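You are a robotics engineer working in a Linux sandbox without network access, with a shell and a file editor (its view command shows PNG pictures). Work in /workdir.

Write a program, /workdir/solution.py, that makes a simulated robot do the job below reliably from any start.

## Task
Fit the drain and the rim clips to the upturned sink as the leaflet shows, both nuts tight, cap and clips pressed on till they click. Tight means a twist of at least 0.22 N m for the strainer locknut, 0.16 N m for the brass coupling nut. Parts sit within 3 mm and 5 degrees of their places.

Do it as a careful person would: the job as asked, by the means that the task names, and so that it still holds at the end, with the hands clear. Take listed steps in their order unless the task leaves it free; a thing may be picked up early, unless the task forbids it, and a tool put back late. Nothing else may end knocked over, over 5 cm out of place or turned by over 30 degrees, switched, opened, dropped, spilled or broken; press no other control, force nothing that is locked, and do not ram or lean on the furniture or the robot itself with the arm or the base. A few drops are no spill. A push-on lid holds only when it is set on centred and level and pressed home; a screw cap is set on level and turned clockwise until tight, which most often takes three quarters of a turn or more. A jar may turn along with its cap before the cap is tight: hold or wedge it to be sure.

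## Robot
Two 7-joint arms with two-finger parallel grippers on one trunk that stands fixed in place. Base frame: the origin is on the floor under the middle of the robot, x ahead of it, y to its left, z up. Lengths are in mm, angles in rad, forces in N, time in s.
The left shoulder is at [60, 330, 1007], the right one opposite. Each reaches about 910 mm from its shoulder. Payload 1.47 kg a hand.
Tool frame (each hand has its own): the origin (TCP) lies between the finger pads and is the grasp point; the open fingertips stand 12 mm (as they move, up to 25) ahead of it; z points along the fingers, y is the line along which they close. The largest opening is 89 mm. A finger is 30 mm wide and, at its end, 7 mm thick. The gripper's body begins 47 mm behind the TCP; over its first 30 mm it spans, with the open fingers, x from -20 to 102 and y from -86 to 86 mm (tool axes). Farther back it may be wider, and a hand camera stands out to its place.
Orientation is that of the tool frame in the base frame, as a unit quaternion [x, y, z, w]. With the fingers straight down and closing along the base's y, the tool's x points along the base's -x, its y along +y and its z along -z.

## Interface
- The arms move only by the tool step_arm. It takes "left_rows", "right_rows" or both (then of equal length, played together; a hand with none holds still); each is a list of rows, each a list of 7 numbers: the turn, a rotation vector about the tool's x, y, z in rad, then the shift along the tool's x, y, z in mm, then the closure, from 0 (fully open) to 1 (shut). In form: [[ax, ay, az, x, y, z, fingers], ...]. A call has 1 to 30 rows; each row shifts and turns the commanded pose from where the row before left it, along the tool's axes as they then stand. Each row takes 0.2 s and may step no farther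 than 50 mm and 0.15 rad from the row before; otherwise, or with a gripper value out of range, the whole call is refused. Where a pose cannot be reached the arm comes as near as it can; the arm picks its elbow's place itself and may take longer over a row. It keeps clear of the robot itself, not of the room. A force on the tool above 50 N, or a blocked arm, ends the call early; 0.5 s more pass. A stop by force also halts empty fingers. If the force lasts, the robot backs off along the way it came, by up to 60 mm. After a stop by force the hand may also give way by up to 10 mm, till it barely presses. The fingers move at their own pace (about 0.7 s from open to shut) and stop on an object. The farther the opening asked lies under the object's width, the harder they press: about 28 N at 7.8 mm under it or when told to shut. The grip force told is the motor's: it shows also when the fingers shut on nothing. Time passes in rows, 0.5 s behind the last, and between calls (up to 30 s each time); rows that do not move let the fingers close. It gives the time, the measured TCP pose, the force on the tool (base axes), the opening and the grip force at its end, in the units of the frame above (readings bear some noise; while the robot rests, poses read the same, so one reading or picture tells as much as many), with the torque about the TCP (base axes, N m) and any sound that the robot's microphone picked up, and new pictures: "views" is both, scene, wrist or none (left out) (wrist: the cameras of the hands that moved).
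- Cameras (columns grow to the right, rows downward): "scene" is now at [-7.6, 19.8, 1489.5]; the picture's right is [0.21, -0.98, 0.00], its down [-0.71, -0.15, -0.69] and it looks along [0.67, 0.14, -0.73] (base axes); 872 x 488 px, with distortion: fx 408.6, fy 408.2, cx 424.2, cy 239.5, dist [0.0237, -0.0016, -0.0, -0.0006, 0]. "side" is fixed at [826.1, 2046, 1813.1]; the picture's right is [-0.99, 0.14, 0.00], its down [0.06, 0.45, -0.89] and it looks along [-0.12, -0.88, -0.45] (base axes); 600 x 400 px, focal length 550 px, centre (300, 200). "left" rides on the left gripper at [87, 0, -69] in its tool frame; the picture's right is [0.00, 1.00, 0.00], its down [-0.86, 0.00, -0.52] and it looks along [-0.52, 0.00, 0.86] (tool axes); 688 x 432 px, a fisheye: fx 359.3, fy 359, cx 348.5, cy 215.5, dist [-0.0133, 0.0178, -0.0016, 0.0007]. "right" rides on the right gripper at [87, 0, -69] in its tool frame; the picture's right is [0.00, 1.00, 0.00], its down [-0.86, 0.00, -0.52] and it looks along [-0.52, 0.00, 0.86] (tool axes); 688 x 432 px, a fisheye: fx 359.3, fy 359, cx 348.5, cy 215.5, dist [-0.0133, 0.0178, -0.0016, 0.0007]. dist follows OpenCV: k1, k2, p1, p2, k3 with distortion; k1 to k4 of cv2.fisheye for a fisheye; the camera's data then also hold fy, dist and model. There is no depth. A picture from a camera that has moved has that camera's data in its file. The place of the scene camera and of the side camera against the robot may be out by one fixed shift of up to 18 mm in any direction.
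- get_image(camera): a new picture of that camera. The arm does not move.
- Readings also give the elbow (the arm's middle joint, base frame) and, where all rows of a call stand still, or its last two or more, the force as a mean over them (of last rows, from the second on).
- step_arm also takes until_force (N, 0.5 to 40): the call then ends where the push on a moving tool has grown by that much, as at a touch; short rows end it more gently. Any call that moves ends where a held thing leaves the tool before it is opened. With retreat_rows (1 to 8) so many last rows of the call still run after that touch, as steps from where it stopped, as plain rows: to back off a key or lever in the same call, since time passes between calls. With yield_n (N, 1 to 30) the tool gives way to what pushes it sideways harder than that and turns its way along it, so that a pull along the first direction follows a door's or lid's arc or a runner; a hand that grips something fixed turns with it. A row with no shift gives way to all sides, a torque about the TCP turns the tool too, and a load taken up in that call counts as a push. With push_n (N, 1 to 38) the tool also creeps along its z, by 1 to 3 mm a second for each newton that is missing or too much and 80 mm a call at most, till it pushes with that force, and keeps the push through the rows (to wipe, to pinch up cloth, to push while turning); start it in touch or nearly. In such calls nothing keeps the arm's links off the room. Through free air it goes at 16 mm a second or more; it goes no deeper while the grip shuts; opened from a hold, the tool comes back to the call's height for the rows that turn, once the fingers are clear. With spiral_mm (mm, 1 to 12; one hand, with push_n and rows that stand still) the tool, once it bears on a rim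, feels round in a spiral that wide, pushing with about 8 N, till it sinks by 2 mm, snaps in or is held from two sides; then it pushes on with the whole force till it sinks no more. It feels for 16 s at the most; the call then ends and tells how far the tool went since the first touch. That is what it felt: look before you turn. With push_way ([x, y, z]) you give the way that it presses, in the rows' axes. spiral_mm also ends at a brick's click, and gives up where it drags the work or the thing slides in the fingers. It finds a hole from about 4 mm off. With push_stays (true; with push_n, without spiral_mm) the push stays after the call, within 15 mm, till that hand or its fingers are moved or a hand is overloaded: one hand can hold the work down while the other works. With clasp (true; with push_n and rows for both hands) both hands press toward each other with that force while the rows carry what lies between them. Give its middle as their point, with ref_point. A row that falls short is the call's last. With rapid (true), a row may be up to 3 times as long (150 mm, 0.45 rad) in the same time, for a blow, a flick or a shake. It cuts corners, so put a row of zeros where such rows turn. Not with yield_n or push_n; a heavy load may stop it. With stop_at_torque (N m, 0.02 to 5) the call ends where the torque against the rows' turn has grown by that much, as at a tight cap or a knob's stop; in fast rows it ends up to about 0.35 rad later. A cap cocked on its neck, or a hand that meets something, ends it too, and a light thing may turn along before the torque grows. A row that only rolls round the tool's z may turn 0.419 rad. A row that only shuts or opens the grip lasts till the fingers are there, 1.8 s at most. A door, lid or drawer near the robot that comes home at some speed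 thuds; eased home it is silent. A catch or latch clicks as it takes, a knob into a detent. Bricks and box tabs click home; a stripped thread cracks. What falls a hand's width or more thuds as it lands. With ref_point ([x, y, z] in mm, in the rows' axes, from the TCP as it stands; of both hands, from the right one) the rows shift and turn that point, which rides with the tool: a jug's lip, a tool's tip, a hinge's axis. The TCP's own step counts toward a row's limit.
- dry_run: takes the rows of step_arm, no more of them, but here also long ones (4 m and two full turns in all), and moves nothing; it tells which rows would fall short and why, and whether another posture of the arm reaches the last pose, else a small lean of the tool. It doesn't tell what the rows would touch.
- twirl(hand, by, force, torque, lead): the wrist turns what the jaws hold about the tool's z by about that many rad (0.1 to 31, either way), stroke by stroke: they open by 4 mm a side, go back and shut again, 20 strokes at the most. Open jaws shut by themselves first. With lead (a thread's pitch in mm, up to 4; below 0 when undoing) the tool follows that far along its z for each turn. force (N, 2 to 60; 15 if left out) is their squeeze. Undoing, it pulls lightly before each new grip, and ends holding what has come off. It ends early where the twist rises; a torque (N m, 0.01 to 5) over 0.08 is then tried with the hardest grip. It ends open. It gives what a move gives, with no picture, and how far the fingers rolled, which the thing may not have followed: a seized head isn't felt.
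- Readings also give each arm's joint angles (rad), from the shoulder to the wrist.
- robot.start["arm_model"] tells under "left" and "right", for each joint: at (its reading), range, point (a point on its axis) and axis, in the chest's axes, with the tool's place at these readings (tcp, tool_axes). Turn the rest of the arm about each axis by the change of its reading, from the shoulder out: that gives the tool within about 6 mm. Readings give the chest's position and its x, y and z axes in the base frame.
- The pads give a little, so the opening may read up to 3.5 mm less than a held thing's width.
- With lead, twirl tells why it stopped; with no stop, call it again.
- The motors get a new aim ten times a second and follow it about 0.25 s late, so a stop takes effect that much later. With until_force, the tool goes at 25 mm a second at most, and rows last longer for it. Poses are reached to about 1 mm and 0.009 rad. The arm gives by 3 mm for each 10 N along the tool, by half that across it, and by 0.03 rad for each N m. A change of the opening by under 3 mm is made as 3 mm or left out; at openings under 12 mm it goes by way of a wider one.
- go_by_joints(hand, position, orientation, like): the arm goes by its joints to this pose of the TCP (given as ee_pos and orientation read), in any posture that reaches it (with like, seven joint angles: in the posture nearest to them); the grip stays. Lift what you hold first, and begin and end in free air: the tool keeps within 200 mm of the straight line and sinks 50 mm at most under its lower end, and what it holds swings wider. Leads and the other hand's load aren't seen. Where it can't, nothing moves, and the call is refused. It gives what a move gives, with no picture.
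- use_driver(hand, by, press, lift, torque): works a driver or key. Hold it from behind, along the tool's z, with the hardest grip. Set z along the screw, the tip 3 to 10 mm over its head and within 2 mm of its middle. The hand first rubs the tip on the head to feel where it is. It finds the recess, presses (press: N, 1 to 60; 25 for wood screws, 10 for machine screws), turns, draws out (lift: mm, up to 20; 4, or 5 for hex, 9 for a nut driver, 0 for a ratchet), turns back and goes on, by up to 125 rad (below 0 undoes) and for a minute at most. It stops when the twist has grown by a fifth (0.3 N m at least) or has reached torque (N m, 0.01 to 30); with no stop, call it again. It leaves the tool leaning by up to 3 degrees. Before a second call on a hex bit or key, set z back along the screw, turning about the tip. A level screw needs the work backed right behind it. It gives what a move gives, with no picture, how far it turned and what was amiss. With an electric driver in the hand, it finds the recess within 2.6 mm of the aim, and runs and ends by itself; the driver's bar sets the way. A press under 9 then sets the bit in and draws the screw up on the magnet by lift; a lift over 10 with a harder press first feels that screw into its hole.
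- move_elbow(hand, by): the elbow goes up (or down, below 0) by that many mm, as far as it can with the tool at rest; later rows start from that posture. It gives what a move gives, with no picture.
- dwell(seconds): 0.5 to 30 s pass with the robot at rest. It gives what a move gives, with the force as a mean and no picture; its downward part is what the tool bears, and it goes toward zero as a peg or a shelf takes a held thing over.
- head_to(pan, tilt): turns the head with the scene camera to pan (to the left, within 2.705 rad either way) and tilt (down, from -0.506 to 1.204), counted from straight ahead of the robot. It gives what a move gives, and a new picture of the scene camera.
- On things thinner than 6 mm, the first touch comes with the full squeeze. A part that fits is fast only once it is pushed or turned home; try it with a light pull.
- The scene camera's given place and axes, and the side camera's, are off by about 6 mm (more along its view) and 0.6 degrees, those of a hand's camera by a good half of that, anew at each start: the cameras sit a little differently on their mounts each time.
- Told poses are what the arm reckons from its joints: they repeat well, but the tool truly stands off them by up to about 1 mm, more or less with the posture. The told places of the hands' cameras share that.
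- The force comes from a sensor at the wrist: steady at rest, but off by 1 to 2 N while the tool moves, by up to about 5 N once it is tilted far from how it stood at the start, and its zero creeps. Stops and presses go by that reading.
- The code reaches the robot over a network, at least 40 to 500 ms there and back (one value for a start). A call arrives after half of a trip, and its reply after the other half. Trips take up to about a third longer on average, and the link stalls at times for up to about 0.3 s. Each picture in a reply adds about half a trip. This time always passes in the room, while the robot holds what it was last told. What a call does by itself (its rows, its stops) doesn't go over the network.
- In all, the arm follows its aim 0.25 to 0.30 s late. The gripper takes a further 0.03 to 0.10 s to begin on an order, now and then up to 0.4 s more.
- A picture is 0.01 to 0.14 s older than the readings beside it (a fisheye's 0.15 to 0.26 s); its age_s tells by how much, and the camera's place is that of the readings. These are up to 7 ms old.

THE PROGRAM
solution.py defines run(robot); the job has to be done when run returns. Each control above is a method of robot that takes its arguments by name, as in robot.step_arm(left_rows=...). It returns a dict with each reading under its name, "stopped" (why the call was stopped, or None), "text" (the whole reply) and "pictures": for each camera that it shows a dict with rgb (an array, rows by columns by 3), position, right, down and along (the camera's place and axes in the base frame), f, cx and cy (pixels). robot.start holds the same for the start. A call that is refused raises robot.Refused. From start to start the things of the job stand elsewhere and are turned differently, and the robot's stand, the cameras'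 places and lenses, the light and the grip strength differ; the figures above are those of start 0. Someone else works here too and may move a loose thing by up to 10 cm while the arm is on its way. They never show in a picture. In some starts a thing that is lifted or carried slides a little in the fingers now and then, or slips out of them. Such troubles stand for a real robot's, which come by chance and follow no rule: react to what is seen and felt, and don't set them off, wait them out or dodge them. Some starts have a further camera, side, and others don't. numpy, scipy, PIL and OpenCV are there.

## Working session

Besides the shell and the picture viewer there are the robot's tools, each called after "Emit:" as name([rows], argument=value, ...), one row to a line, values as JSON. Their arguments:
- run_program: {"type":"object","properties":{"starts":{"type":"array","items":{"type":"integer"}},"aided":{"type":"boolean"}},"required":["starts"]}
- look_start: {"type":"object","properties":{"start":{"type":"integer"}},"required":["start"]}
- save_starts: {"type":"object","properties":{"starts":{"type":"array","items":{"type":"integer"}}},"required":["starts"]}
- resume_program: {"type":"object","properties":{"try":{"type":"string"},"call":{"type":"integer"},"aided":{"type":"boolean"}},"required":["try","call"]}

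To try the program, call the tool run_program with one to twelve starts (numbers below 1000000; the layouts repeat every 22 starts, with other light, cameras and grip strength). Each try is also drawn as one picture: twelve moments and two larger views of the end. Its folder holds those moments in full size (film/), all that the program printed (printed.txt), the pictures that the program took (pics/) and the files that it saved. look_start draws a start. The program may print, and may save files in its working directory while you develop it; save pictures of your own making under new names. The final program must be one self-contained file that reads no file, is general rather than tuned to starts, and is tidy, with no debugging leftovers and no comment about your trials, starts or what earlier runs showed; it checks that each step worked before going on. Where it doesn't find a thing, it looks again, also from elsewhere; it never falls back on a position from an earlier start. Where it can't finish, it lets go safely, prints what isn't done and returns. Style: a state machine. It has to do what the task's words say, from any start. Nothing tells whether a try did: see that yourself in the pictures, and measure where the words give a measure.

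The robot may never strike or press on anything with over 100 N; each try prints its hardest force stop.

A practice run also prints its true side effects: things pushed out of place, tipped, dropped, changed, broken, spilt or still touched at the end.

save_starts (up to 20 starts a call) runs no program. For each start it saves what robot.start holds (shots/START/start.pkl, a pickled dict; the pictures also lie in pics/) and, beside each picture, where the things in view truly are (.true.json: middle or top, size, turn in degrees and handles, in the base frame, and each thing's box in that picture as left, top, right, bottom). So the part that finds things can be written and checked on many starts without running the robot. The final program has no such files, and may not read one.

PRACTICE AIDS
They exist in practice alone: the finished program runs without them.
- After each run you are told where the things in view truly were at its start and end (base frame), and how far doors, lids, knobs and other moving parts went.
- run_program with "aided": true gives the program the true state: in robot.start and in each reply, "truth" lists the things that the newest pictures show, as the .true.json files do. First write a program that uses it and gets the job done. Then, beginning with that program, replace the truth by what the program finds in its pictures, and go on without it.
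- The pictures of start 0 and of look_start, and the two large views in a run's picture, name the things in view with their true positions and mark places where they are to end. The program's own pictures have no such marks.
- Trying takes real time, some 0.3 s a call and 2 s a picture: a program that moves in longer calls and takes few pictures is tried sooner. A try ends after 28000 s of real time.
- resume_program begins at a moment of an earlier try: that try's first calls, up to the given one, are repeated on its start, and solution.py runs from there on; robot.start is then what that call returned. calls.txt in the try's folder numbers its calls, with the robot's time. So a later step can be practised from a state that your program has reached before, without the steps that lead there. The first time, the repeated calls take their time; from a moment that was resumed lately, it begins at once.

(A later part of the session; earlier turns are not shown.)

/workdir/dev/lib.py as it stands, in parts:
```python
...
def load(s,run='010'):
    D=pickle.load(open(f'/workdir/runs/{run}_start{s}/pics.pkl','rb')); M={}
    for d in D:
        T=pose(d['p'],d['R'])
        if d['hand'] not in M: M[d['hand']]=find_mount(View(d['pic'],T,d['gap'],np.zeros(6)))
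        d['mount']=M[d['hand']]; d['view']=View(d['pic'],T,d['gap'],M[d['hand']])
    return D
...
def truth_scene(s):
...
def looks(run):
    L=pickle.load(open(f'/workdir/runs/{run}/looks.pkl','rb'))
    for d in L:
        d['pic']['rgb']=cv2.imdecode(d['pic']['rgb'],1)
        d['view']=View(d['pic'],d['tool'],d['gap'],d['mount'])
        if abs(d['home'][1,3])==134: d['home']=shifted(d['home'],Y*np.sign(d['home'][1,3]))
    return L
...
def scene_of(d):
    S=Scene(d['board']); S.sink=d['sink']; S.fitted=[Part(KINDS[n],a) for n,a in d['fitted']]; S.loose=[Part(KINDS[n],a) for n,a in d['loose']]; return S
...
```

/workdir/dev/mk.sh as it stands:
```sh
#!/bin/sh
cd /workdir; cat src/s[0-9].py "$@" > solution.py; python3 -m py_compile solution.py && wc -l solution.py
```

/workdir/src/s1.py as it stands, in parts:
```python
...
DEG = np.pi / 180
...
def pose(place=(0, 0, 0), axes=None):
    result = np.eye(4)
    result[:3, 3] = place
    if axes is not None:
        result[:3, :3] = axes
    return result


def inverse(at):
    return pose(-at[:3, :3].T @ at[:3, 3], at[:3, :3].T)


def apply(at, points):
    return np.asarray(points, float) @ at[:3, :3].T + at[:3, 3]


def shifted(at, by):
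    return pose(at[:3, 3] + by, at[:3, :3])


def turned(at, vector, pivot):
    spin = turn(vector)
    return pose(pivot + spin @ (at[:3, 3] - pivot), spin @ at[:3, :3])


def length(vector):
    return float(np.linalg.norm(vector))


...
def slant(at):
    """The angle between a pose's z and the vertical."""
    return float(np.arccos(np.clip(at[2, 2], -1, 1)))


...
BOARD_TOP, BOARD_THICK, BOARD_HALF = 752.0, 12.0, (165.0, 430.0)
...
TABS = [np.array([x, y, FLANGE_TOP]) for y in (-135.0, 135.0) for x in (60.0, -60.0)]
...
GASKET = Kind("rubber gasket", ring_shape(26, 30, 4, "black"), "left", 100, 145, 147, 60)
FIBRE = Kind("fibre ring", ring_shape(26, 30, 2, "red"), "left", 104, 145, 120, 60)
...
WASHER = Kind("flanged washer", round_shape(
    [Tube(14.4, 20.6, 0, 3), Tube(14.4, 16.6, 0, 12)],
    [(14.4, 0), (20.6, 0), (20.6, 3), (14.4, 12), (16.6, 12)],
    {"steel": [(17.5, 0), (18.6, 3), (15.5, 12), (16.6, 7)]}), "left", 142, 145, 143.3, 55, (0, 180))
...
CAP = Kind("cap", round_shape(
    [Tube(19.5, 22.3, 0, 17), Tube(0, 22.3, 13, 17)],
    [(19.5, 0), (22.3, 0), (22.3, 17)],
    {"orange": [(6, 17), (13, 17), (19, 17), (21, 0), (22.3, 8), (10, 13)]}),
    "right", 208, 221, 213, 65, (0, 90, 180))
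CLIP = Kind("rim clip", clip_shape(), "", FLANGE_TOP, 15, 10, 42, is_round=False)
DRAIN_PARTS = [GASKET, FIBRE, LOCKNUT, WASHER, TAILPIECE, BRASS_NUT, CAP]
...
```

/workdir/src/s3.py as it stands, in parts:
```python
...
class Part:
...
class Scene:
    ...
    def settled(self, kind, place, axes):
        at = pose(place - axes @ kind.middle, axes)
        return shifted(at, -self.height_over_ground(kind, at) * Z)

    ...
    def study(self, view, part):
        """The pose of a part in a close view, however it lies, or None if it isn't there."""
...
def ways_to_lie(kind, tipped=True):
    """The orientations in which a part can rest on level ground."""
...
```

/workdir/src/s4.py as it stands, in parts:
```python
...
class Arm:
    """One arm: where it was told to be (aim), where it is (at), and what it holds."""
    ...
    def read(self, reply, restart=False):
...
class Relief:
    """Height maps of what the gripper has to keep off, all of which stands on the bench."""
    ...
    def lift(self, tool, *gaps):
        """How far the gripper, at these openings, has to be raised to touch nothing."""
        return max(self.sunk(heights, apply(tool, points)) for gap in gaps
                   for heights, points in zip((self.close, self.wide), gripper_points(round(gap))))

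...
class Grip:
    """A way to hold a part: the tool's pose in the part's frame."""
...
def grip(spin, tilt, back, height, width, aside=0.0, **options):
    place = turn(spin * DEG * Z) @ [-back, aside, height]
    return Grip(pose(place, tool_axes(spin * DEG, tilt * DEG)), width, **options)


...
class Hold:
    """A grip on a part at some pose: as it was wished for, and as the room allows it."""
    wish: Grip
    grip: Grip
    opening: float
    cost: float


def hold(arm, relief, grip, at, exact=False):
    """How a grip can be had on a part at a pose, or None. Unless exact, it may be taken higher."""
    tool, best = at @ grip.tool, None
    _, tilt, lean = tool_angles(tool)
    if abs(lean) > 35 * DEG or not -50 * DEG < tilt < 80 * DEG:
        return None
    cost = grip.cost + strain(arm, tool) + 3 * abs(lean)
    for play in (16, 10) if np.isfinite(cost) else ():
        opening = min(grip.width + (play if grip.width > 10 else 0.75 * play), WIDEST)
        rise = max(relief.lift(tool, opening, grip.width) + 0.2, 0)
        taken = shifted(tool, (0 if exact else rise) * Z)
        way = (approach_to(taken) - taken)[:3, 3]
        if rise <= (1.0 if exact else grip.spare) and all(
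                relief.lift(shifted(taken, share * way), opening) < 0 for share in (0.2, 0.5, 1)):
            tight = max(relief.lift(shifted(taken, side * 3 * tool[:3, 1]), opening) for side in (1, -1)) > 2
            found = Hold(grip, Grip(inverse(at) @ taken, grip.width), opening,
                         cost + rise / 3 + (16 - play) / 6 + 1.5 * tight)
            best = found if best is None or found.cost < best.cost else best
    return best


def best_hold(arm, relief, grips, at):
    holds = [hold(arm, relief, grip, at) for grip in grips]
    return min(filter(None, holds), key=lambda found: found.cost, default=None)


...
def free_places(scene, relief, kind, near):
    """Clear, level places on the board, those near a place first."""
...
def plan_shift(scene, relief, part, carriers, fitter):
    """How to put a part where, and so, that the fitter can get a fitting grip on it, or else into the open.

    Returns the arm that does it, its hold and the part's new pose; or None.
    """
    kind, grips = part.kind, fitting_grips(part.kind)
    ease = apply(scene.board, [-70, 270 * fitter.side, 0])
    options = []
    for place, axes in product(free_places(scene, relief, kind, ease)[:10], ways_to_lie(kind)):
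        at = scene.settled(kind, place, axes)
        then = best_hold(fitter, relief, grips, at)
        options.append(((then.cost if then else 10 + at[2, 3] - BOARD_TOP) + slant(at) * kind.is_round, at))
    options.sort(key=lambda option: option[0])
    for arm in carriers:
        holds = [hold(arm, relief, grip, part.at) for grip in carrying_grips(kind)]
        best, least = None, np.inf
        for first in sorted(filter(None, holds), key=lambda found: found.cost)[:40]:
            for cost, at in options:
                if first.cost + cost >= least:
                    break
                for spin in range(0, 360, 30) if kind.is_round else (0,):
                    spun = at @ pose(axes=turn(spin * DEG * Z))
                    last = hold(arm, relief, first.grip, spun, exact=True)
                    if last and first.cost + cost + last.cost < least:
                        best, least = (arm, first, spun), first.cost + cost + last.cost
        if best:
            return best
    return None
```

```bash
cd /workdir; python3 - <<'E'
p='src/s4.py'; s=open(p).read()
old=s[s.index("    ease = apply(scene.board, [-70, 270"):s.index("    options.sort(key=lambda option")]
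new='''    near, far = (free_places(scene, relief, kind, apply(scene.board, [-70, y * fitter.side, 0])) for y in (270, -190))
    places, options = [(0, place) for place in near[:10]] + [(4, place) for place in far[:3]], []
    for (cost, place), axes in product(places, ways_to_lie(kind)):
        at = scene.settled(kind, place, axes)
        then = best_hold(fitter, relief, grips, at)
        cost += (then.cost if then else 10 + at[2, 3] - BOARD_TOP) + slant(at) * kind.is_round
        options.append((cost, at))
'''
s=s.replace(old,new); open(p,'w').write(s)
E
cat > /tmp/t.py <<'E'
exec(open('/workdir/dev/lib.py').read())
class R: start=pickle.load(open('/workdir/shots/0/start.pkl','rb'))
arms=[Arm(R,'left'),Arm(R,'right')]
def show(w,t0):
    if w is None: print('   None',time.time()-t0); return
    a,h,at=w; print('  ',a.hand,'w',h.grip.width,'cost %.1f'%h.cost,at[:3,3],'slant %.0f'%(slant(at)/DEG),'%.1f s'%(time.time()-t0))
L=looks('020_start48')
for n in (55,56,57,58):
    d=L[n]; v=d['view']; S=scene_of(d); p=min(S.loose,key=lambda p:length(p.at-d['part'])); p.at=S.study(v,p).at
    t0=time.time(); show(plan_shift(S,Relief(S,p),p,arms,arms[0]),t0)
print('perched')
S=truth_scene(3); S.loose=[p for p in S.loose if p.kind is CLIP]
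for k in DRAIN_PARTS+[CLIP]:
    home=pose(TABS[0] if k is CLIP else k.home*Z); f=arms[k.hand!='left']
    for tilt in (0,15):
        p=Part(k,S.sink@shifted(turned(home,tilt*DEG*X,home[:3,3]),Z*(k.entry-k.home))); S.loose.append(p)
        t0=time.time(); print(k.name,end=''); show(plan_shift(S,Relief(S,p),p,[f,arms[f.hand=='left']],f),t0); S.loose.remove(p)
    S.fitted.append(Part(k,home))
print('far')
S=truth_scene(3); S.loose=[]
for k in (GASKET,FIBRE,WASHER,CAP,CLIP):
    f=arms[k.hand!='left']; p=Part(k,S.settled(k,apply(S.board,[20,-390*f.side,0]),np.eye(3))); S.loose=[p]
    t0=time.time(); print(k.name,end=''); show(plan_shift(S,Relief(S,p),p,[f,arms[f.hand=='left']],f),t0)
E
python3 /tmp/t.py
```

```text
   left w 42.0 cost 1.5 [585.62 529.94 758.5 ] slant 90 1.6 s
   left w 42.0 cost 1.2 [598.37 539.73 765.9 ] slant 90 2.2 s
   left w 42.0 cost 1.2 [585.62 529.94 758.5 ] slant 90 1.5 s
   left w 42.0 cost 1.1 [598.37 539.73 765.9 ] slant 90 2.7 s
perched
rubber gasket   left w 8.5 cost 0.5 [645. 450. 752.] slant 0 0.6 s
rubber gasket   None 0.5320084095001221
fibre ring   None 3.979851722717285
fibre ring   None 3.8950977325439453
locknut   None 3.757364511489868
locknut   None 3.2219398021698
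flanged washer   left w 33 cost 0.0 [ 605. -150.  752.] slant 0 0.5 s
flanged washer   left w 41.20000000000001 cost 1.8 [745. 350. 752.] slant 0 0.6 s
tailpiece   right w 41.0 cost 0.0 [ 685. -310.  752.] slant 0 2.2 s
tailpiece   right w 38 cost 0.5 [ 685. -150.  752.] slant 0 2.1 s
coupling nut   right w 54.5 cost 0.0 [ 605. -310.  752.] slant 0 1.7 s
coupling nut   right w 54.5 cost 0.5 [ 685. -150.  752.] slant 0 1.5 s
cap   right w 44.6 cost 0.0 [ 705. -290.  752.] slant 0 2.4 s
cap   right w 44.6 cost 0.5 [ 685. -150.  752.] slant 0 2.1 s
rim clip   right w 28 cost 2.7 [ 645. -110.  752.] slant 0 0.7 s
rim clip   right w 28 cost 3.2 [ 645. -110.  752.] slant 0 0.9 s
far
rubber gasket   right w 8.5 cost 0.0 [ 605. -150.  752.] slant 0 0.8 s
fibre ring   right w 60 cost 0.9 [ 605. -150.  752.] slant 0 0.7 s
flanged washer   right w 33 cost 0.0 [ 645. -110.  752.] slant 0 0.8 s
cap   left w 44.6 cost 0.0 [ 645. -190.  752.] slant 0 2.4 s
rim clip   left w 14 cost 0.0 [ 645. -110.  752.] slant 0 0.9 s
```

```bash
cd /workdir; python3 - <<'E'
p='src/s4.py'; s=open(p).read()
s=s.replace('''def hold(arm, relief, grip, at, exact=False):
    """How a grip can be had on a part at a pose, or None. Unless exact, it may be taken higher."""''','''def hold(arm, relief, grip, at):
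    """How a grip can be had on a part at a pose, or None."""''')
s=s.replace("taken = shifted(tool, (0 if exact else rise) * Z)","taken = shifted(tool, rise * Z)")
s=s.replace('''        if rise <= (1.0 if exact else grip.spare) and all(
                relief.lift(shifted(taken, share * way), opening) < 0 for share in (0.2, 0.5, 1)):''','''        if rise <= grip.spare and all(relief.lift(shifted(taken, share * way), opening) < 0
                                      for share in (0.2, 0.5, 1)):''')
s=s.replace('''            found = Hold(grip, Grip(inverse(at) @ taken, grip.width), opening,
''','''            found = Hold(grip, Grip(inverse(at) @ taken, grip.width, spare=7), opening, rise,
''')
s=s.replace('''    opening: float
    cost: float
''','''    opening: float
    rise: float
    cost: float
''')
s=s.replace('''                    last = hold(arm, relief, first.grip, spun, exact=True)
                    if last and first.cost + cost + last.cost < least:
                        best, least = (arm, first, spun), first.cost + cost + last.cost
''','''                    last = hold(arm, relief, first.grip, spun)
                    total = first.cost + cost + last.cost + 5 * max(last.rise - 1, 0) if last else np.inf
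                    if total < least:
                        best, least = (arm, first, shifted(spun, last.rise * Z)), total
''')
open(p,'w').write(s)
E
python3 /tmp/t.py
```

```text
   left w 42.0 cost 1.5 [585.62 529.94 758.5 ] slant 90 1.0 s
   left w 42.0 cost 1.9 [585.62 529.94 760.96] slant 90 1.2 s
   left w 42.0 cost 1.2 [585.62 529.94 758.5 ] slant 90 0.9 s
   left w 42.0 cost 1.1 [585.62 529.94 761.24] slant 90 1.6 s
perched
rubber gasket   left w 8.5 cost 0.5 [645. 450. 752.] slant 0 0.5 s
rubber gasket   None 0.4788339138031006
fibre ring   left w 60.00000000000001 cost 0.5 [745.   350.   758.55] slant 0 2.0 s
fibre ring   left w 60.00000000000001 cost 1.0 [745.   350.   758.55] slant 0 1.8 s
locknut   left w 59.00000000000001 cost 0.5 [745.   350.   753.52] slant 0 2.2 s
locknut   left w 59.00000000000001 cost 1.1 [745.   350.   753.52] slant 0 1.9 s
flanged washer   left w 33 cost 0.0 [ 605. -150.  752.] slant 0 0.6 s
flanged washer   left w 41.20000000000001 cost 1.8 [745.   350.   752.49] slant 0 0.7 s
tailpiece   right w 41.0 cost 0.0 [ 685. -310.  752.] slant 0 2.5 s
tailpiece   right w 38 cost 0.5 [ 685. -150.  752.] slant 0 2.4 s
coupling nut   right w 54.5 cost 0.0 [ 605. -310.  752.] slant 0 1.9 s
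coupling nut   right w 54.5 cost 0.5 [ 685. -150.  752.] slant 0 1.7 s
cap   right w 44.6 cost 0.0 [ 705. -290.  752.] slant 0 2.7 s
cap   right w 44.6 cost 0.5 [ 685. -150.  752.] slant 0 2.3 s
rim clip   right w 28 cost 2.7 [ 645. -110.  752.] slant 0 0.9 s
rim clip   right w 28 cost 3.2 [ 645. -110.  752.] slant 0 1.1 s
far
rubber gasket   right w 8.5 cost 0.0 [ 605. -150.  752.] slant 0 0.8 s
fibre ring   right w 60 cost 0.9 [ 605. -150.  752.] slant 0 0.8 s
flanged washer   right w 33 cost 0.0 [ 645. -110.  752.] slant 0 0.8 s
cap   left w 44.6 cost 0.0 [ 645. -190.  752.] slant 0 2.5 s
rim clip   left w 14 cost 0.0 [ 645. -110.  752.] slant 0 0.9 s
```

```bash
cd /workdir; (python3 dev/smoke.py "[0,4,6,10,12]" > /tmp/sm0.txt 2>&1 &) ; python3 dev/smoke.py "[1,7,15,18,21]" > /tmp/sm1.txt 2>&1; sleep 10; cat /tmp/sm0.txt /tmp/sm1.txt | grep -v "fitted" | cut -c1-200 | head -30; dev/mk.sh dev/hooks.py
```

```text
0 sim 666 calls 346 cpu 43 least 0.20 approach:tail press_home:cap
4 sim 674 calls 341 cpu 42 least 0.23 approach:tail approach:cap approach:rim  search:rim 
6 sim 668 calls 345 cpu 45 least 0.44 approach:tail
10 sim 672 calls 347 cpu 46 least 0.57 approach:tail search:rim 
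12 sim 685 calls 353 cpu 47 least 0.51 approach:tail
1 sim 702 calls 366 cpu 49 least 0.45 approach:tail approach:cap search:rim 
7 sim 647 calls 335 cpu 41 least 0.42 approach:tail approach:rim 
15 sim 639 calls 334 cpu 42 least 0.51 approach:tail approach:rim 
18 sim 675 calls 347 cpu 44 least 0.20 approach:tail press_home:cap
21 sim 681 calls 353 cpu 45 least 0.43 approach:tail approach:cap approach:rim  search:rim  approach:rim  approach:rim 
2027 solution.py
```

Emit:
run_program(starts=[47,48,52,54,56,59,58,60,61,63,64,65], aided=true)

```text
start 47: the program ran to its end; ended at 1427 s after 533 calls; force stops 0; side effects: none; picture: runs/022_start47/film.png
truly, at the start (base frame, mm): rubber drain gasket middle [590.0, 295.0, 762.0], turned -90.0 degrees; fiber friction ring middle [590.0, 387.0, 761.0], turned -90.0 degrees; flanged tailpiece washer middle [685.0, 387.0, 766.0], turned -90.0 degrees; chrome tailpiece middle [685.0, -135.0, 789.0], turned -90.0 degrees; strainer locknut middle [685.0, 295.0, 766.0], turned -90.0 degrees; brass coupling nut middle [590.0, -227.0, 760.0], turned -90.0 degrees; pipe dust cap middle [769.0, -114.0, 760.0], turned -95.0 degrees; sink rim clip middle [737.0, 474.0, 759.0], turned 35.0 degrees; sink rim clip middle [555.0, 504.0, 759.0], turned 132.0 degrees; sink rim clip middle [762.0, -289.0, 759.0], turned 80.0 degrees; sink rim clip middle [756.0, -177.0, 759.0], turned 154.0 degrees
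truly, at the end (base frame, mm): rubber drain gasket middle [710.0, 81.0, 854.0], turned -71.0 degrees; fiber friction ring middle [710.0, 80.0, 857.0], turned -100.0 degrees; flanged tailpiece washer middle [1045.0, -298.0, 760.0], turned 139.0 degrees; chrome tailpiece middle [1010.0, -319.0, 759.0], turned 122.0 degrees; strainer locknut middle [710.0, 81.0, 865.0], turned 175.0 degrees; brass coupling nut middle [590.0, -227.0, 760.0], turned -90.0 degrees; pipe dust cap middle [776.0, -145.0, 760.0], turned -101.0 degrees; sink rim clip middle [737.0, 474.0, 759.0], turned 35.0 degrees; sink rim clip middle [556.0, 504.0, 759.0], turned 132.0 degrees; sink rim clip middle [763.0, -289.0, 759.0], turned 80.0 degrees; sink rim clip middle [753.0, -189.0, 759.0], turned 164.0 degrees
 0.76; rim cl [ 764.  -287.4] 0.72; tailpi [669.5 182.8] 0.71
1354 plan
1354 approach right 0/45/0 w 41.0 c 0.2 stage
   look 75 r [639.1 183.  934. ] 1/45/0 q [ 0.1 -1.   0.8  1.4]
   study tailpiece [652.  171.8 876.7] sl 99 sc 0.62 err [-358.   490.8  117.7] tilt 91
   look 76 r [639.2 142.3 938. ] 86/55/-20 q [ 1.3 -0.9  0.3 -0.7]
   study tailpiece [640.8 173.2 887.2] sl 63 sc 0.53 err [-369.2  492.2  128.2] tilt 91
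   look 77 r [631.2 165.  958.9] 84/13/-13 q [ 0.9 -0.9  1.2 -0.5]
   study tailpiece [643.3 177.  876.1] sl 98 sc 0.50 err [-366.7  496.   117.1] tilt 91
   look 78 r [617.9 174.8 941.6] -2/37/6 q [ 0.6 -1.1  0.9  1.5]
   study tailpiece [635.8 164.2 880.1] sl 105 sc 0.61 err [-374.2  483.2  121.1] tilt 91
!! tailpiece, approach: its pose is not clear
1416 give_up
1416 finish
1426 report
Not done: tailpiece, coupling nut, cap, rim clip, rim clip, rim clip, rim clip

                                                                                                                                                                                                                                                                                                                                                                                                                                                                                                                                                                                                                                                                                                                                                                                                                                                                                                                                                                                                                                                                                                                                                                                                                                                                                                                                                                                                                                                                                                                                                            
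END 1426.4 left: ['tailpiece', 'coupling nut', 'cap', 'rim clip', 'rim clip', 'rim clip', 'rim clip']

start 48: the program ran to its end; ended at 1706 s after 728 calls; force stops 0; side effects: sink clip0 is still touched; picture: runs/022_start48/film.png
truly, at the start (base frame, mm): rubber drain gasket middle [590.0, 345.0, 762.0], turned -90.0 degrees; fiber friction ring middle [590.0, 437.0, 761.0], turned -90.0 degrees; flanged tailpiece washer middle [685.0, 437.0, 766.0], turned -90.0 degrees; chrome tailpiece middle [685.0, -85.0, 789.0], turned -90.0 degrees; strainer locknut middle [685.0, 345.0, 766.0], turned -90.0 degrees; brass coupling nut middle [761.0, -160.0, 760.0], turned 178.0 degrees; pipe dust cap middle [590.0, -85.0, 760.0], turned -90.0 degrees; sink rim clip middle [594.0, 570.0, 754.0], turned 90.0 degrees; sink rim clip middle [638.0, 537.0, 759.0], turned 108.0 degrees; sink rim clip middle [662.0, -258.0, 759.0], turned -91.0 degrees; sink rim clip middle [781.0, -101.0, 759.0], turned -54.0 degrees; upturned bar sink middle [710.0, 130.0, 824.0], turned -90.0 degrees
truly, at the end (base frame, mm): rubber drain gasket middle [705.0, 127.0, 854.0], turned -110.0 degrees; fiber friction ring middle [705.0, 128.0, 857.0], turned -117.0 degrees; chrome tailpiece middle [705.0, 128.0, 935.0], turned 93.0 degrees; strainer locknut middle [705.0, 128.0, 865.0], turned -110.0 degrees; brass coupling nut middle [705.0, 128.0, 895.0], turned -159.0 degrees; pipe dust cap middle [705.0, 128.0, 969.0], turned -84.0 degrees; sink rim clip middle [645.0, 262.0, 791.0], turned 90.0 degrees; sink rim clip middle [765.0, 263.0, 776.0], turned 90.0 degrees; sink rim clip middle [764.0, -7.0, 776.0], turned -91.0 degrees; sink rim clip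 middle [644.0, -7.0, 776.0], turned -90.0 degrees; upturned bar sink middle [705.0, 128.0, 824.0], turned -90.0 degrees; sink kit board middle [706.0, 128.0, 750.0], turned -90.0 degrees; cabinet leg tube middle [692.0, 172.0, 414.0], turned -90.0 degrees; sink leaflet middle [1045.0, 143.0, 873.0], turned -102.0 degrees
n
1677 approach left -30/-30/0 w 28 c 0.3 
   look 87 l [623.  507.5 837.9] -30/-30/0 q [ 0.  -0.3  1.6 -0.6]
   study rim clip [605.4 519.8 758.5] sl 90 sc 0.74 err [-0.6 -0.2 -0.5] tilt 90
1683 grasp
   feel left 0.0 [612.7 516.5 782. ] f [-1.  -1.3  0.8]  
   shut 28 28.0
1691 lift
   feel left 0.0 [611.4 515.8 800. ] f [-1.1 -1.3  0.4] part [586.1 530.2  25.5]
1693 carry
   look 88 l [643.9 327.5 811.3] -90/60/0 q [ 0.8  0.3  1.1 -2.1]
   in hand rim clip [643.9 305.3 803. ] sl 1 sc 0.81 err [-0.1  0.3  0. ] tilt 1 slid [-0.1  0.1 -0.2] [-0.1 -0.5  0. ]
   sight True [704.6 128.1 752. ] -0.1 [[705.0, 128.0, 824.0]]
1699 align
   feel left 0.0 [644.5 283.9 798.8] f [ 0.4  2.3 -1.3] part [644.5 261.8  17.8]
   look 89 l [644.5 284.3 798.6] -90/60/0 q [ 0.8  0.4  1.  -2.1]
   in hand rim clip [644.5 262.1 790.5] sl 1 sc 0.74 err [-0.5  0.1 -0.5] tilt 1 slid [-0.  -0.1  0. ] [ 0.1 -0.2  0. ]
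   sight True [704.6 128.2 752. ] -0.1 [[705.0, 128.0, 824.0]]

                                                                                                                                                                                                                                                                                                                                                                                                                                                                                                                                                                                                                                                                                                                                                                                                                                                                                                                                                                                                                                                                                                                                                                                                                                                                                                                                                                                                                                                                                                                                                            
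END 1705.5 left: ['rim clip']

start 52: the program ran to its end; ended at 1715 s after 910 calls; force stops 0; side effects: none; picture: runs/022_start52/film.png
truly, at the start (base frame, mm): rubber drain gasket middle [590.0, 295.0, 762.0], turned -90.0 degrees; fiber friction ring middle [590.0, 387.0, 761.0], turned -90.0 degrees; flanged tailpiece washer middle [685.0, 387.0, 766.0], turned -90.0 degrees; chrome tailpiece middle [738.0, -175.0, 789.0], turned -33.0 degrees; strainer locknut middle [685.0, 295.0, 766.0], turned -90.0 degrees; brass coupling nut middle [590.0, -227.0, 760.0], turned -90.0 degrees; pipe dust cap middle [590.0, -135.0, 760.0], turned -90.0 degrees; sink rim clip middle [647.0, 460.0, 759.0], turned -51.0 degrees; sink rim clip middle [704.0, 451.0, 759.0], turned -147.0 degrees; sink rim clip middle [561.0, -337.0, 759.0], turned -4.0 degrees; sink rim clip middle [735.0, -100.0, 759.0], turned 138.0 degrees; upturned bar sink middle [710.0, 80.0, 824.0], turned -90.0 degrees
truly, at the end (base frame, mm): rubber drain gasket middle [712.0, 81.0, 854.0], turned -69.0 degrees; fiber friction ring middle [712.0, 82.0, 857.0], turned -141.0 degrees; flanged tailpiece washer middle [712.0, 82.0, 900.0], turned -109.0 degrees; chrome tailpiece middle [712.0, 82.0, 935.0], turned -16.0 degrees; strainer locknut middle [712.0, 81.0, 865.0], turned 178.0 degrees; brass coupling nut middle [712.0, 81.0, 895.0], turned -65.0 degrees; pipe dust cap middle [712.0, 82.0, 969.0], turned -78.0 degrees; sink rim clip middle [647.0, 461.0, 759.0], turned -50.0 degrees; sink rim clip middle [704.0, 452.0, 759.0], turned -147.0 degrees; sink rim clip middle [772.0, -53.0, 776.0], turned -89.0 degrees; sink rim clip middle [605.0, -309.0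, 759.0], turned 55.0 degrees; upturned bar sink middle [712.0, 81.0, 824.0], turned -90.0 degrees; sink kit board middle [711.0, 82.0, 750.0], turned -90.0 degrees
-0.3  0.5] tilt 3 slid [ 0.3  0.  -0.3] [-0.1  0.1  0. ]
   sight True [711.7  81.2 752. ] 0.3 [[712.0, 82.0, 824.0]]
1668 insert
   feel left 0.0 [769.7 -76.2 785.7] f [0.3 0.3 4.5] part [772.6 -54.1   4.7]
1671 release
1676 inspect
   look 72 r [ 771.  -102.2  827.4] 90/60/-3 q [ 0.9  0.2  1.1 -1.8]
   on_place rim clip [771.7 -54.1 778.4] sl 1 sc 0.79 err [-0.3 -1.1  1.4] tilt 0
1678 press_home
   feel left 4.3 [768.9 -57.4 826.1] f [ 0.4 -0.4  1. ]  
   > 1692.6 ['heard: snap'] 
   press 26 3.8 [ -7.   -1.7 -30.2] [769.  -57.4 825. ] clicks 2
1695 inspect
   look 73 r [ 770.9 -102.3  830.1] 90/60/-3 q [ 0.9  0.2  1.1 -1.7]
   on_place rim clip [771.8 -54.3 777.7] sl 1 sc 0.87 err [-0.2 -1.3  1.7] tilt 0
rim clip fitted
1700 begin
1700 plan
1700 approach right -89/-30/0 w 28 c 1.3 
   look 74 r [ 493.6 -274.8  825.4] -90/-30/0 q [-0.6  0.8  0.9  0.9]
   study None
!! rim clip, approach: it is not where it was seen
1711 recover

                                                                                                                                                                                                                                                                                                                                                                                                                                                                                                                                                                                                                                                                                                                                                                                                                                                                                                                                                                                                                                                                                                                                                                                                                                                                                                                                          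                                                                                                                                                                                                                  
END 1714.8 left: ['rim clip', 'rim clip', 'rim clip']

start 54: the program ran to its end; ended at 1000 s after 434 calls; force stops 0; side effects: none; picture: runs/022_start54/film.png
truly, at the start (base frame, mm): rubber drain gasket middle [590.0, 295.0, 762.0], turned -90.0 degrees; fiber friction ring middle [590.0, 387.0, 761.0], turned -90.0 degrees; flanged tailpiece washer middle [685.0, 387.0, 766.0], turned -90.0 degrees; chrome tailpiece middle [685.0, -135.0, 789.0], turned -90.0 degrees; strainer locknut middle [685.0, 295.0, 766.0], turned -90.0 degrees; brass coupling nut middle [774.0, -160.0, 760.0], turned 155.0 degrees; pipe dust cap middle [590.0, -135.0, 760.0], turned -90.0 degrees; sink rim clip middle [531.0, 472.0, 752.0], turned 177.0 degrees; sink rim clip middle [591.0, 483.0, 759.0], turned -17.0 degrees; sink rim clip middle [692.0, -314.0, 759.0], turned 170.0 degrees; sink rim clip middle [714.0, -243.0, 759.0], turned -130.0 degrees; upturned bar sink middle [710.0, 80.0, 824.0], turned -90.0 degrees; sink kit board middle [710.0, 80.0, 750.0], turned -90.0 degrees
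truly, at the end (base frame, mm): rubber drain gasket middle [711.0, 80.0, 854.0], turned -72.0 degrees; fiber friction ring middle [710.0, 80.0, 857.0], turned -93.0 degrees; flanged tailpiece washer middle [709.0, 80.0, 900.0], turned -109.0 degrees; chrome tailpiece middle [709.0, 80.0, 935.0], turned -68.0 degrees; strainer locknut middle [710.0, 80.0, 865.0], turned -150.0 degrees; brass coupling nut middle [710.0, 80.0, 895.0], turned -179.0 degrees; pipe dust cap middle [709.0, 80.0, 969.0], turned -84.0 degrees; sink rim clip middle [650.0, 216.0, 776.0], turned 89.0 degrees; sink rim clip middle [770.0, 215.0, 776.0], turned 89.0 degrees; sink rim clip middle [649.0, -54.0, 776.0], turned -90.0 degrees; sink rim clip middle [769.0, -55.0, 776.0], turned -90.0 degrees
el left 0.0 [650.5 241.3 800.4] f [-0.7  0.3 -0.3] part [651.1 218.2  18.9]
   look 56 l [650.8 241.3 800.3] -89/60/0 q [-0.1  1.1  1.3 -2.4]
   in hand rim clip [651.6 218.2 791.8] sl 0 sc 0.74 err [ 0.6  0.2 -1.2] tilt 1 slid [-0.  -0.1  0. ] [0.  0.  0.2]
   sight True [712.1  81.6 752. ] 0.8 [[710.0, 80.0, 824.0]]
963 insert
   feel left 0.0 [650.1 239.  784.4] f [-1.7  0.6  3.5] part [651.  215.8   2.9]
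967 release
971 inspect
   look 57 l [650.6 266.8 828.7] -89/60/0 q [-0.1  1.1  1.4 -2.3]
   on_place rim clip [649.7 216.8 779.1] sl 0 sc 0.83 err [-0.3  0.8  2.1] tilt 0
974 press_home
   feel left 6.8 [646.7 219.4 826.7] f [-0.2 -0.3 -0.2]  
   > 986.6 ['heard: snap'] 
   press 26 4.4 [ -4.5   1.2 -23.3] [646.  219.6 825.6] clicks 2
989 inspect
   look 58 l [649.1 265.2 828.9] -89/60/0 q [-0.1  1.1  1.4 -2.3]
   on_place rim clip [650.1 216.8 777.5] sl 1 sc 0.79 err [0.1 0.8 1.5] tilt 0
rim clip fitted
994 begin
994 finish
1000 report
All parts are fitted.

                                                                                                                                                                                                                                                                                                                                                                                                                                                                                                                                                                                                                                                                                                                                                                                                                                                                                                                                                                                                                                                                                                                                                                                                                                                                                                                                                                                                                                                                                                                                                            
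END 1000.3 left: []

start 56: the program ran to its end; ended at 1076 s after 486 calls; force stops 0; side effects: none; picture: runs/022_start56/film.png
truly, at the start (base frame, mm): rubber drain gasket middle [590.0, 295.0, 762.0], turned -90.0 degrees; fiber friction ring middle [590.0, 387.0, 761.0], turned -90.0 degrees; flanged tailpiece washer middle [685.0, 387.0, 766.0], turned -90.0 degrees; chrome tailpiece middle [752.0, -178.0, 789.0], turned -83.0 degrees; strainer locknut middle [685.0, 295.0, 766.0], turned -90.0 degrees; brass coupling nut middle [590.0, -227.0, 760.0], turned -90.0 degrees; pipe dust cap middle [590.0, -135.0, 760.0], turned -90.0 degrees; sink rim clip middle [594.0, 497.0, 759.0], turned 15.0 degrees; sink rim clip middle [748.0, 314.0, 759.0], turned -179.0 degrees; sink rim clip middle [637.0, -363.0, 753.0], turned -90.0 degrees; sink rim clip middle [702.0, -210.0, 759.0], turned -162.0 degrees
truly, at the end (base frame, mm): rubber drain gasket middle [709.0, 82.0, 854.0], turned -62.0 degrees; fiber friction ring middle [709.0, 81.0, 857.0], turned -133.0 degrees; chrome tailpiece middle [709.0, 82.0, 935.0], turned -77.0 degrees; strainer locknut middle [708.0, 82.0, 865.0], turned -71.0 degrees; brass coupling nut middle [708.0, 82.0, 895.0], turned -65.0 degrees; pipe dust cap middle [709.0, 82.0, 969.0], turned -78.0 degrees; sink rim clip middle [768.0, 217.0, 776.0], turned 91.0 degrees; sink rim clip middle [648.0, 217.0, 776.0], turned 90.0 degrees; sink rim clip middle [648.0, -53.0, 776.0], turned -90.0 degrees; sink rim clip middle [768.0, -53.0, 776.0], turned -90.0 degrees
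 239.2 801.3] -90/60/0 q [ 1.2 -0.2  0.9 -1.7]
   in hand rim clip [647.  216.7 791.3] sl 0 sc 0.68 err [ 0.  -0.3 -0.7] tilt 0 slid [0.1 0.1 0. ] [-0.  -0.1 -0. ]
   sight True [708.2  81.9 752. ] 0.1 [[708.0, 82.0, 824.0]]
1040 insert
   feel left 0.0 [648.3 239.1 786.1] f [-4.2  0.7  4.3] part [648.2 216.5   3.2]
1043 release
1046 inspect
   look 61 l [647.2 266.2 828.3] -90/60/0 q [ 1.2 -0.2  1.  -1.7]
   on_place rim clip [647.8 217.3 778.5] sl 1 sc 0.82 err [-0.2  0.3  1.5] tilt 0
1049 press_home
   feel left 6.3 [644.2 219.1 826.5] f [-2.3 -0.2  1.1]  
   > 1060.6 ['heard: snap'] 
   press 26 4.2 [ -3.8   0.9 -19. ] [644.3 219.2 825.3] clicks 2
1063 inspect
   look 62 l [647.6 266.1 828.8] -89/60/0 q [ 1.2 -0.2  1.  -1.6]
   on_place rim clip [648.4 216.9 776.9] sl 1 sc 0.81 err [ 0.4 -0.1  0.9] tilt 0
rim clip fitted
1067 begin
1067 finish
   swing left [ 511.5  510.7 1112.3] [-0.4 -0.4 -0.   2.2 -0.   0.8  0. ]  off 0.01
1076 report
All parts are fitted.

                                                                                                                                                                                                                                                                                                                                                                                                                                                                                                                                                                                                                                                                                                                                                                                                                                                                                                                                                                                                                                                                                                                                                                                                                                                                                                                                                                                                                                                                             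                                                                               
END 1076.4 left: []

start 59: the program ran to its end; ended at 1333 s after 556 calls; force stops 0; side effects: sink washer on the floor; sink pipe on the floor; picture: runs/022_start59/film.png
truly, at the start (base frame, mm): rubber drain gasket middle [590.0, 345.0, 762.0], turned -90.0 degrees; fiber friction ring middle [590.0, 437.0, 761.0], turned -90.0 degrees; flanged tailpiece washer middle [685.0, 437.0, 766.0], turned -90.0 degrees; chrome tailpiece middle [685.0, -85.0, 789.0], turned -90.0 degrees; strainer locknut middle [685.0, 345.0, 766.0], turned -90.0 degrees; brass coupling nut middle [590.0, -177.0, 760.0], turned -90.0 degrees; pipe dust cap middle [746.0, -173.0, 760.0], turned -153.0 degrees; sink rim clip middle [559.0, 540.0, 759.0], turned -88.0 degrees; sink rim clip middle [754.0, 336.0, 759.0], turned -178.0 degrees; sink rim clip middle [628.0, -248.0, 759.0], turned 114.0 degrees; sink rim clip middle [685.0, -177.0, 773.0], turned -90.0 degrees; upturned bar sink middle [710.0, 130.0, 824.0], turned -90.0 degrees; sink kit board middle [710.0, 130.0, 750.0], turned -90.0 degrees
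truly, at the end (base frame, mm): rubber drain gasket middle [710.0, 129.0, 854.0], turned -108.0 degrees; fiber friction ring middle [710.0, 129.0, 857.0], turned -117.0 degrees; chrome tailpiece middle [-187.0, 634.0, 19.0], turned 54.0 degrees; strainer locknut middle [710.0, 130.0, 865.0], turned -107.0 degrees; brass coupling nut middle [590.0, -177.0, 760.0], turned -90.0 degrees; pipe dust cap middle [746.0, -173.0, 760.0], turned -153.0 degrees; sink rim clip middle [559.0, 540.0, 759.0], turned -88.0 degrees; sink rim clip middle [754.0, 335.0, 759.0], turned -178.0 degrees; sink rim clip middle [628.0, -248.0, 759.0], turned 114.0 degrees; sink rim clip middle [685.0, -177.0, 773.0], turned -90.0 degrees
4 err [ 897.  -402.1  865.1] tilt 91
!! tailpiece, approach: its pose is not clear
1276 recover
1285 plan
1285 approach right 0/65/10 w 41.0 c 0.7 stage
   look 73 r [670.2 228.1 932.2] 0/65/10 q [-0.1 -1.4  0.6  2. ]
   study tailpiece [715.9 227.7 883.4] sl 112 sc 0.38 err [ 902.9 -406.3  864.4] tilt 91
1289 grasp
   feel left 0.0 [703.7 227.9 889. ] f [ 0.4  0.1 -1. ]  
!! tailpiece, grasp: the fingers did not get hold of it
1304 recover
1307 plan
1307 approach right -1/67/8 w 41.0 c 0.9 stage
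   look 74 r [676.7 226.2 930.4] -1/67/9 q [-0.1 -1.3  0.7  2. ]
   study tailpiece [711.8 229.  879.6] sl 78 sc 0.39 err [ 898.8 -405.   860.6] tilt 91
1312 grasp
   feel left 0.0 [700.4 226.6 886.5] f [ 0.1  0.2 -0.7]  
!! tailpiece, grasp: the fingers did not get hold of it
1328 give_up
1328 finish
1333 report
Not done: tailpiece, coupling nut, cap, rim clip, rim clip, rim clip, rim clip

                                                                                                                                                                                                                                                                                                                                                                                                                                                                                                                                                                                                                                                                                                                                                                                                                                                                                                                                                                                                                                                                                                                                                                                                                                                                                                                                                                                                                                                                                                                                                            
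END 1332.8 left: ['tailpiece', 'coupling nut', 'cap', 'rim clip', 'rim clip', 'rim clip', 'rim clip']

start 58: the program ran to its end; ended at 1066 s after 519 calls; force stops 0; side effects: none; picture: runs/022_start58/film.png
truly, at the start (base frame, mm): rubber drain gasket middle [590.0, 345.0, 762.0], turned -90.0 degrees; fiber friction ring middle [590.0, 437.0, 761.0], turned -90.0 degrees; flanged tailpiece washer middle [685.0, 437.0, 766.0], turned -90.0 degrees; chrome tailpiece middle [685.0, -85.0, 789.0], turned -90.0 degrees; strainer locknut middle [685.0, 345.0, 766.0], turned -90.0 degrees; brass coupling nut middle [768.0, -78.0, 760.0], turned -62.0 degrees; pipe dust cap middle [590.0, -85.0, 760.0], turned -90.0 degrees; sink rim clip middle [747.0, 508.0, 759.0], turned 106.0 degrees; sink rim clip middle [742.0, 325.0, 759.0], turned 42.0 degrees; sink rim clip middle [742.0, -231.0, 759.0], turned 18.0 degrees; sink rim clip middle [707.0, -157.0, 759.0], turned -123.0 degrees; upturned bar sink middle [710.0, 130.0, 824.0], turned -90.0 degrees
truly, at the end (base frame, mm): rubber drain gasket middle [709.0, 132.0, 854.0], turned -108.0 degrees; fiber friction ring middle [709.0, 131.0, 857.0], turned -120.0 degrees; flanged tailpiece washer middle [709.0, 131.0, 900.0], turned -119.0 degrees; chrome tailpiece middle [709.0, 132.0, 935.0], turned -69.0 degrees; strainer locknut middle [709.0, 131.0, 865.0], turned -133.0 degrees; brass coupling nut middle [709.0, 131.0, 895.0], turned -41.0 degrees; pipe dust cap middle [709.0, 132.0, 969.0], turned -72.0 degrees; sink rim clip middle [747.0, 508.0, 759.0], turned 106.0 degrees; sink rim clip middle [742.0, 325.0, 759.0], turned 43.0 degrees; sink rim clip middle [649.0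, -3.0, 776.0], turned -90.0 degrees; sink rim clip middle [769.0, -4.0, 776.0], turned -90.0 degrees
7]
   study rim clip [741.9 325.7 758.5] sl 90 sc 0.65 err [-0.1  0.7 -0.5] tilt 90
1024 grasp
   feel left 5.7 [742.9 326.3 783.3] f [ 0.6 -0.4  0.6]  
!! rim clip, grasp: something is in the way of the fingers
1033 recover
1036 plan
1036 approach left 43/0/0 w 28 c 1.2 stage
   look 63 l [742.9 326.5 837.3] 42/0/0 q [-0.   0.   1.2  0.7]
   study rim clip [742.  325.6 758.5] sl 90 sc 0.66 err [-0.   0.6 -0.5] tilt 90
1039 grasp
   feel left 6.3 [742.7 326.2 783.4] f [ 0.2 -0.2  0.5]  
!! rim clip, grasp: something is in the way of the fingers
1047 recover
1050 plan
1050 approach left 43/0/0 w 28 c 1.2 stage
   look 64 l [743.  326.  836.9] 43/0/0 q [-0.   0.   1.2  0.8]
   study rim clip [742.1 325.5 758.4] sl 90 sc 0.64 err [ 0.1  0.5 -0.6] tilt 90
1053 grasp
   feel left 6.2 [743.2 326.  783.3] f [ 0.5 -0.5  0.4]  
!! rim clip, grasp: something is in the way of the fingers
1061 give_up
1061 finish
1066 report
Not done: rim clip, rim clip

                                                                                                                                                                                                                                                                                                                                                                                                                                                                                                                                                                                                                                                                                                                                                                                                                                                                                                                                                                                                                                                                                                                                                                                                                                                                                                                                                                                             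                                                                                                                                                               
END 1066.1 left: ['rim clip', 'rim clip']

start 60: the program ran to its end; ended at 1051 s after 490 calls; force stops 0; side effects: none; picture: runs/022_start60/film.png
truly, at the start (base frame, mm): rubber drain gasket middle [590.0, 345.0, 762.0], turned -90.0 degrees; fiber friction ring middle [590.0, 437.0, 761.0], turned -90.0 degrees; flanged tailpiece washer middle [685.0, 437.0, 766.0], turned -90.0 degrees; chrome tailpiece middle [751.0, -67.0, 789.0], turned 43.0 degrees; strainer locknut middle [685.0, 345.0, 766.0], turned -90.0 degrees; brass coupling nut middle [590.0, -177.0, 760.0], turned -90.0 degrees; pipe dust cap middle [590.0, -85.0, 760.0], turned -90.0 degrees; sink rim clip middle [780.0, 303.0, 759.0], turned -87.0 degrees; sink rim clip middle [647.0, 495.0, 759.0], turned -172.0 degrees; sink rim clip middle [636.0, -281.0, 759.0], turned -145.0 degrees; sink rim clip middle [729.0, -123.0, 759.0], turned 77.0 degrees; upturned bar sink middle [710.0, 130.0, 824.0], turned -90.0 degrees
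truly, at the end (base frame, mm): rubber drain gasket middle [710.0, 132.0, 854.0], turned -115.0 degrees; fiber friction ring middle [710.0, 132.0, 857.0], turned -125.0 degrees; flanged tailpiece washer middle [710.0, 131.0, 900.0], turned -119.0 degrees; chrome tailpiece middle [710.0, 131.0, 935.0], turned 67.0 degrees; strainer locknut middle [710.0, 131.0, 865.0], turned -117.0 degrees; brass coupling nut middle [710.0, 131.0, 895.0], turned -67.0 degrees; pipe dust cap middle [710.0, 131.0, 969.0], turned -80.0 degrees; sink rim clip middle [650.0, 266.0, 776.0], turned 89.0 degrees; sink rim clip middle [770.0, 266.0, 776.0], turned 90.0 degrees; sink rim clip middle [650.0, -4.0, 776.0], turned -90.0 degrees; sink rim clip middle [770.0, -4.0, 776.0], turned -90.0 degrees
87.9 799.3] -91/60/0 q [ 1.2 -0.2  1.  -1.7]
   in hand rim clip [648.3 265.6 791. ] sl 0 sc 0.73 err [-0.7  0.6  0. ] tilt 0 slid [ 0.2  0.  -0.1] [ 0.1 -0.  -0. ]
   sight True [709.2 131.4 752. ] -0.1 [[710.0, 131.0, 824.0]]
1017 insert
   feel left 2.3 [650.4 288.7 784.9] f [-0.1 -1.8  1. ] part [650.1 266.4   3.7]
1020 release
1024 inspect
   look 62 l [649.8 316.5 829. ] -90/60/0 q [ 1.2 -0.1  1.1 -1.7]
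   on_place rim clip [649.8 267.  778.1] sl 0 sc 0.81 err [-0.2 -0.   1.1] tilt 0
1026 press_home
   feel left 7.2 [647.4 270.6 826.4] f [ 0.1 -0.6  0.5]  
   > 1035.7 ['heard: snap'] 
   press 26 4.1 [ -1.8   1.  -14.5] [646.5 269.7 825.3] clicks 2
1038 inspect
   look 63 l [649.  315.4 829.1] -90/60/0 q [ 1.2 -0.2  1.1 -1.7]
   on_place rim clip [650.  267.1 777.6] sl 1 sc 0.77 err [0.  1.1 1.6] tilt 0
rim clip fitted
1042 begin
1042 finish
   swing left [ 514.9  562.2 1112.3] [-0.5 -0.3 -0.   2.1 -0.   0.8  0. ]  off 0.01
1051 report
All parts are fitted.

                                                                                                                                                                                                                                                                                                                                                                                                                                                                                                                                                                                                                                                                                                                                                                                                                                                                                                                                                                                                                                                                                                                                                                                                                                                                                                                                                                                                                                                                                                                                                            
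END 1051.0 left: []

start 61: the program ran to its end; ended at 853 s after 342 calls; force stops 0; side effects: sink washer on the floor; sink pipe on the floor; picture: runs/022_start61/film.png
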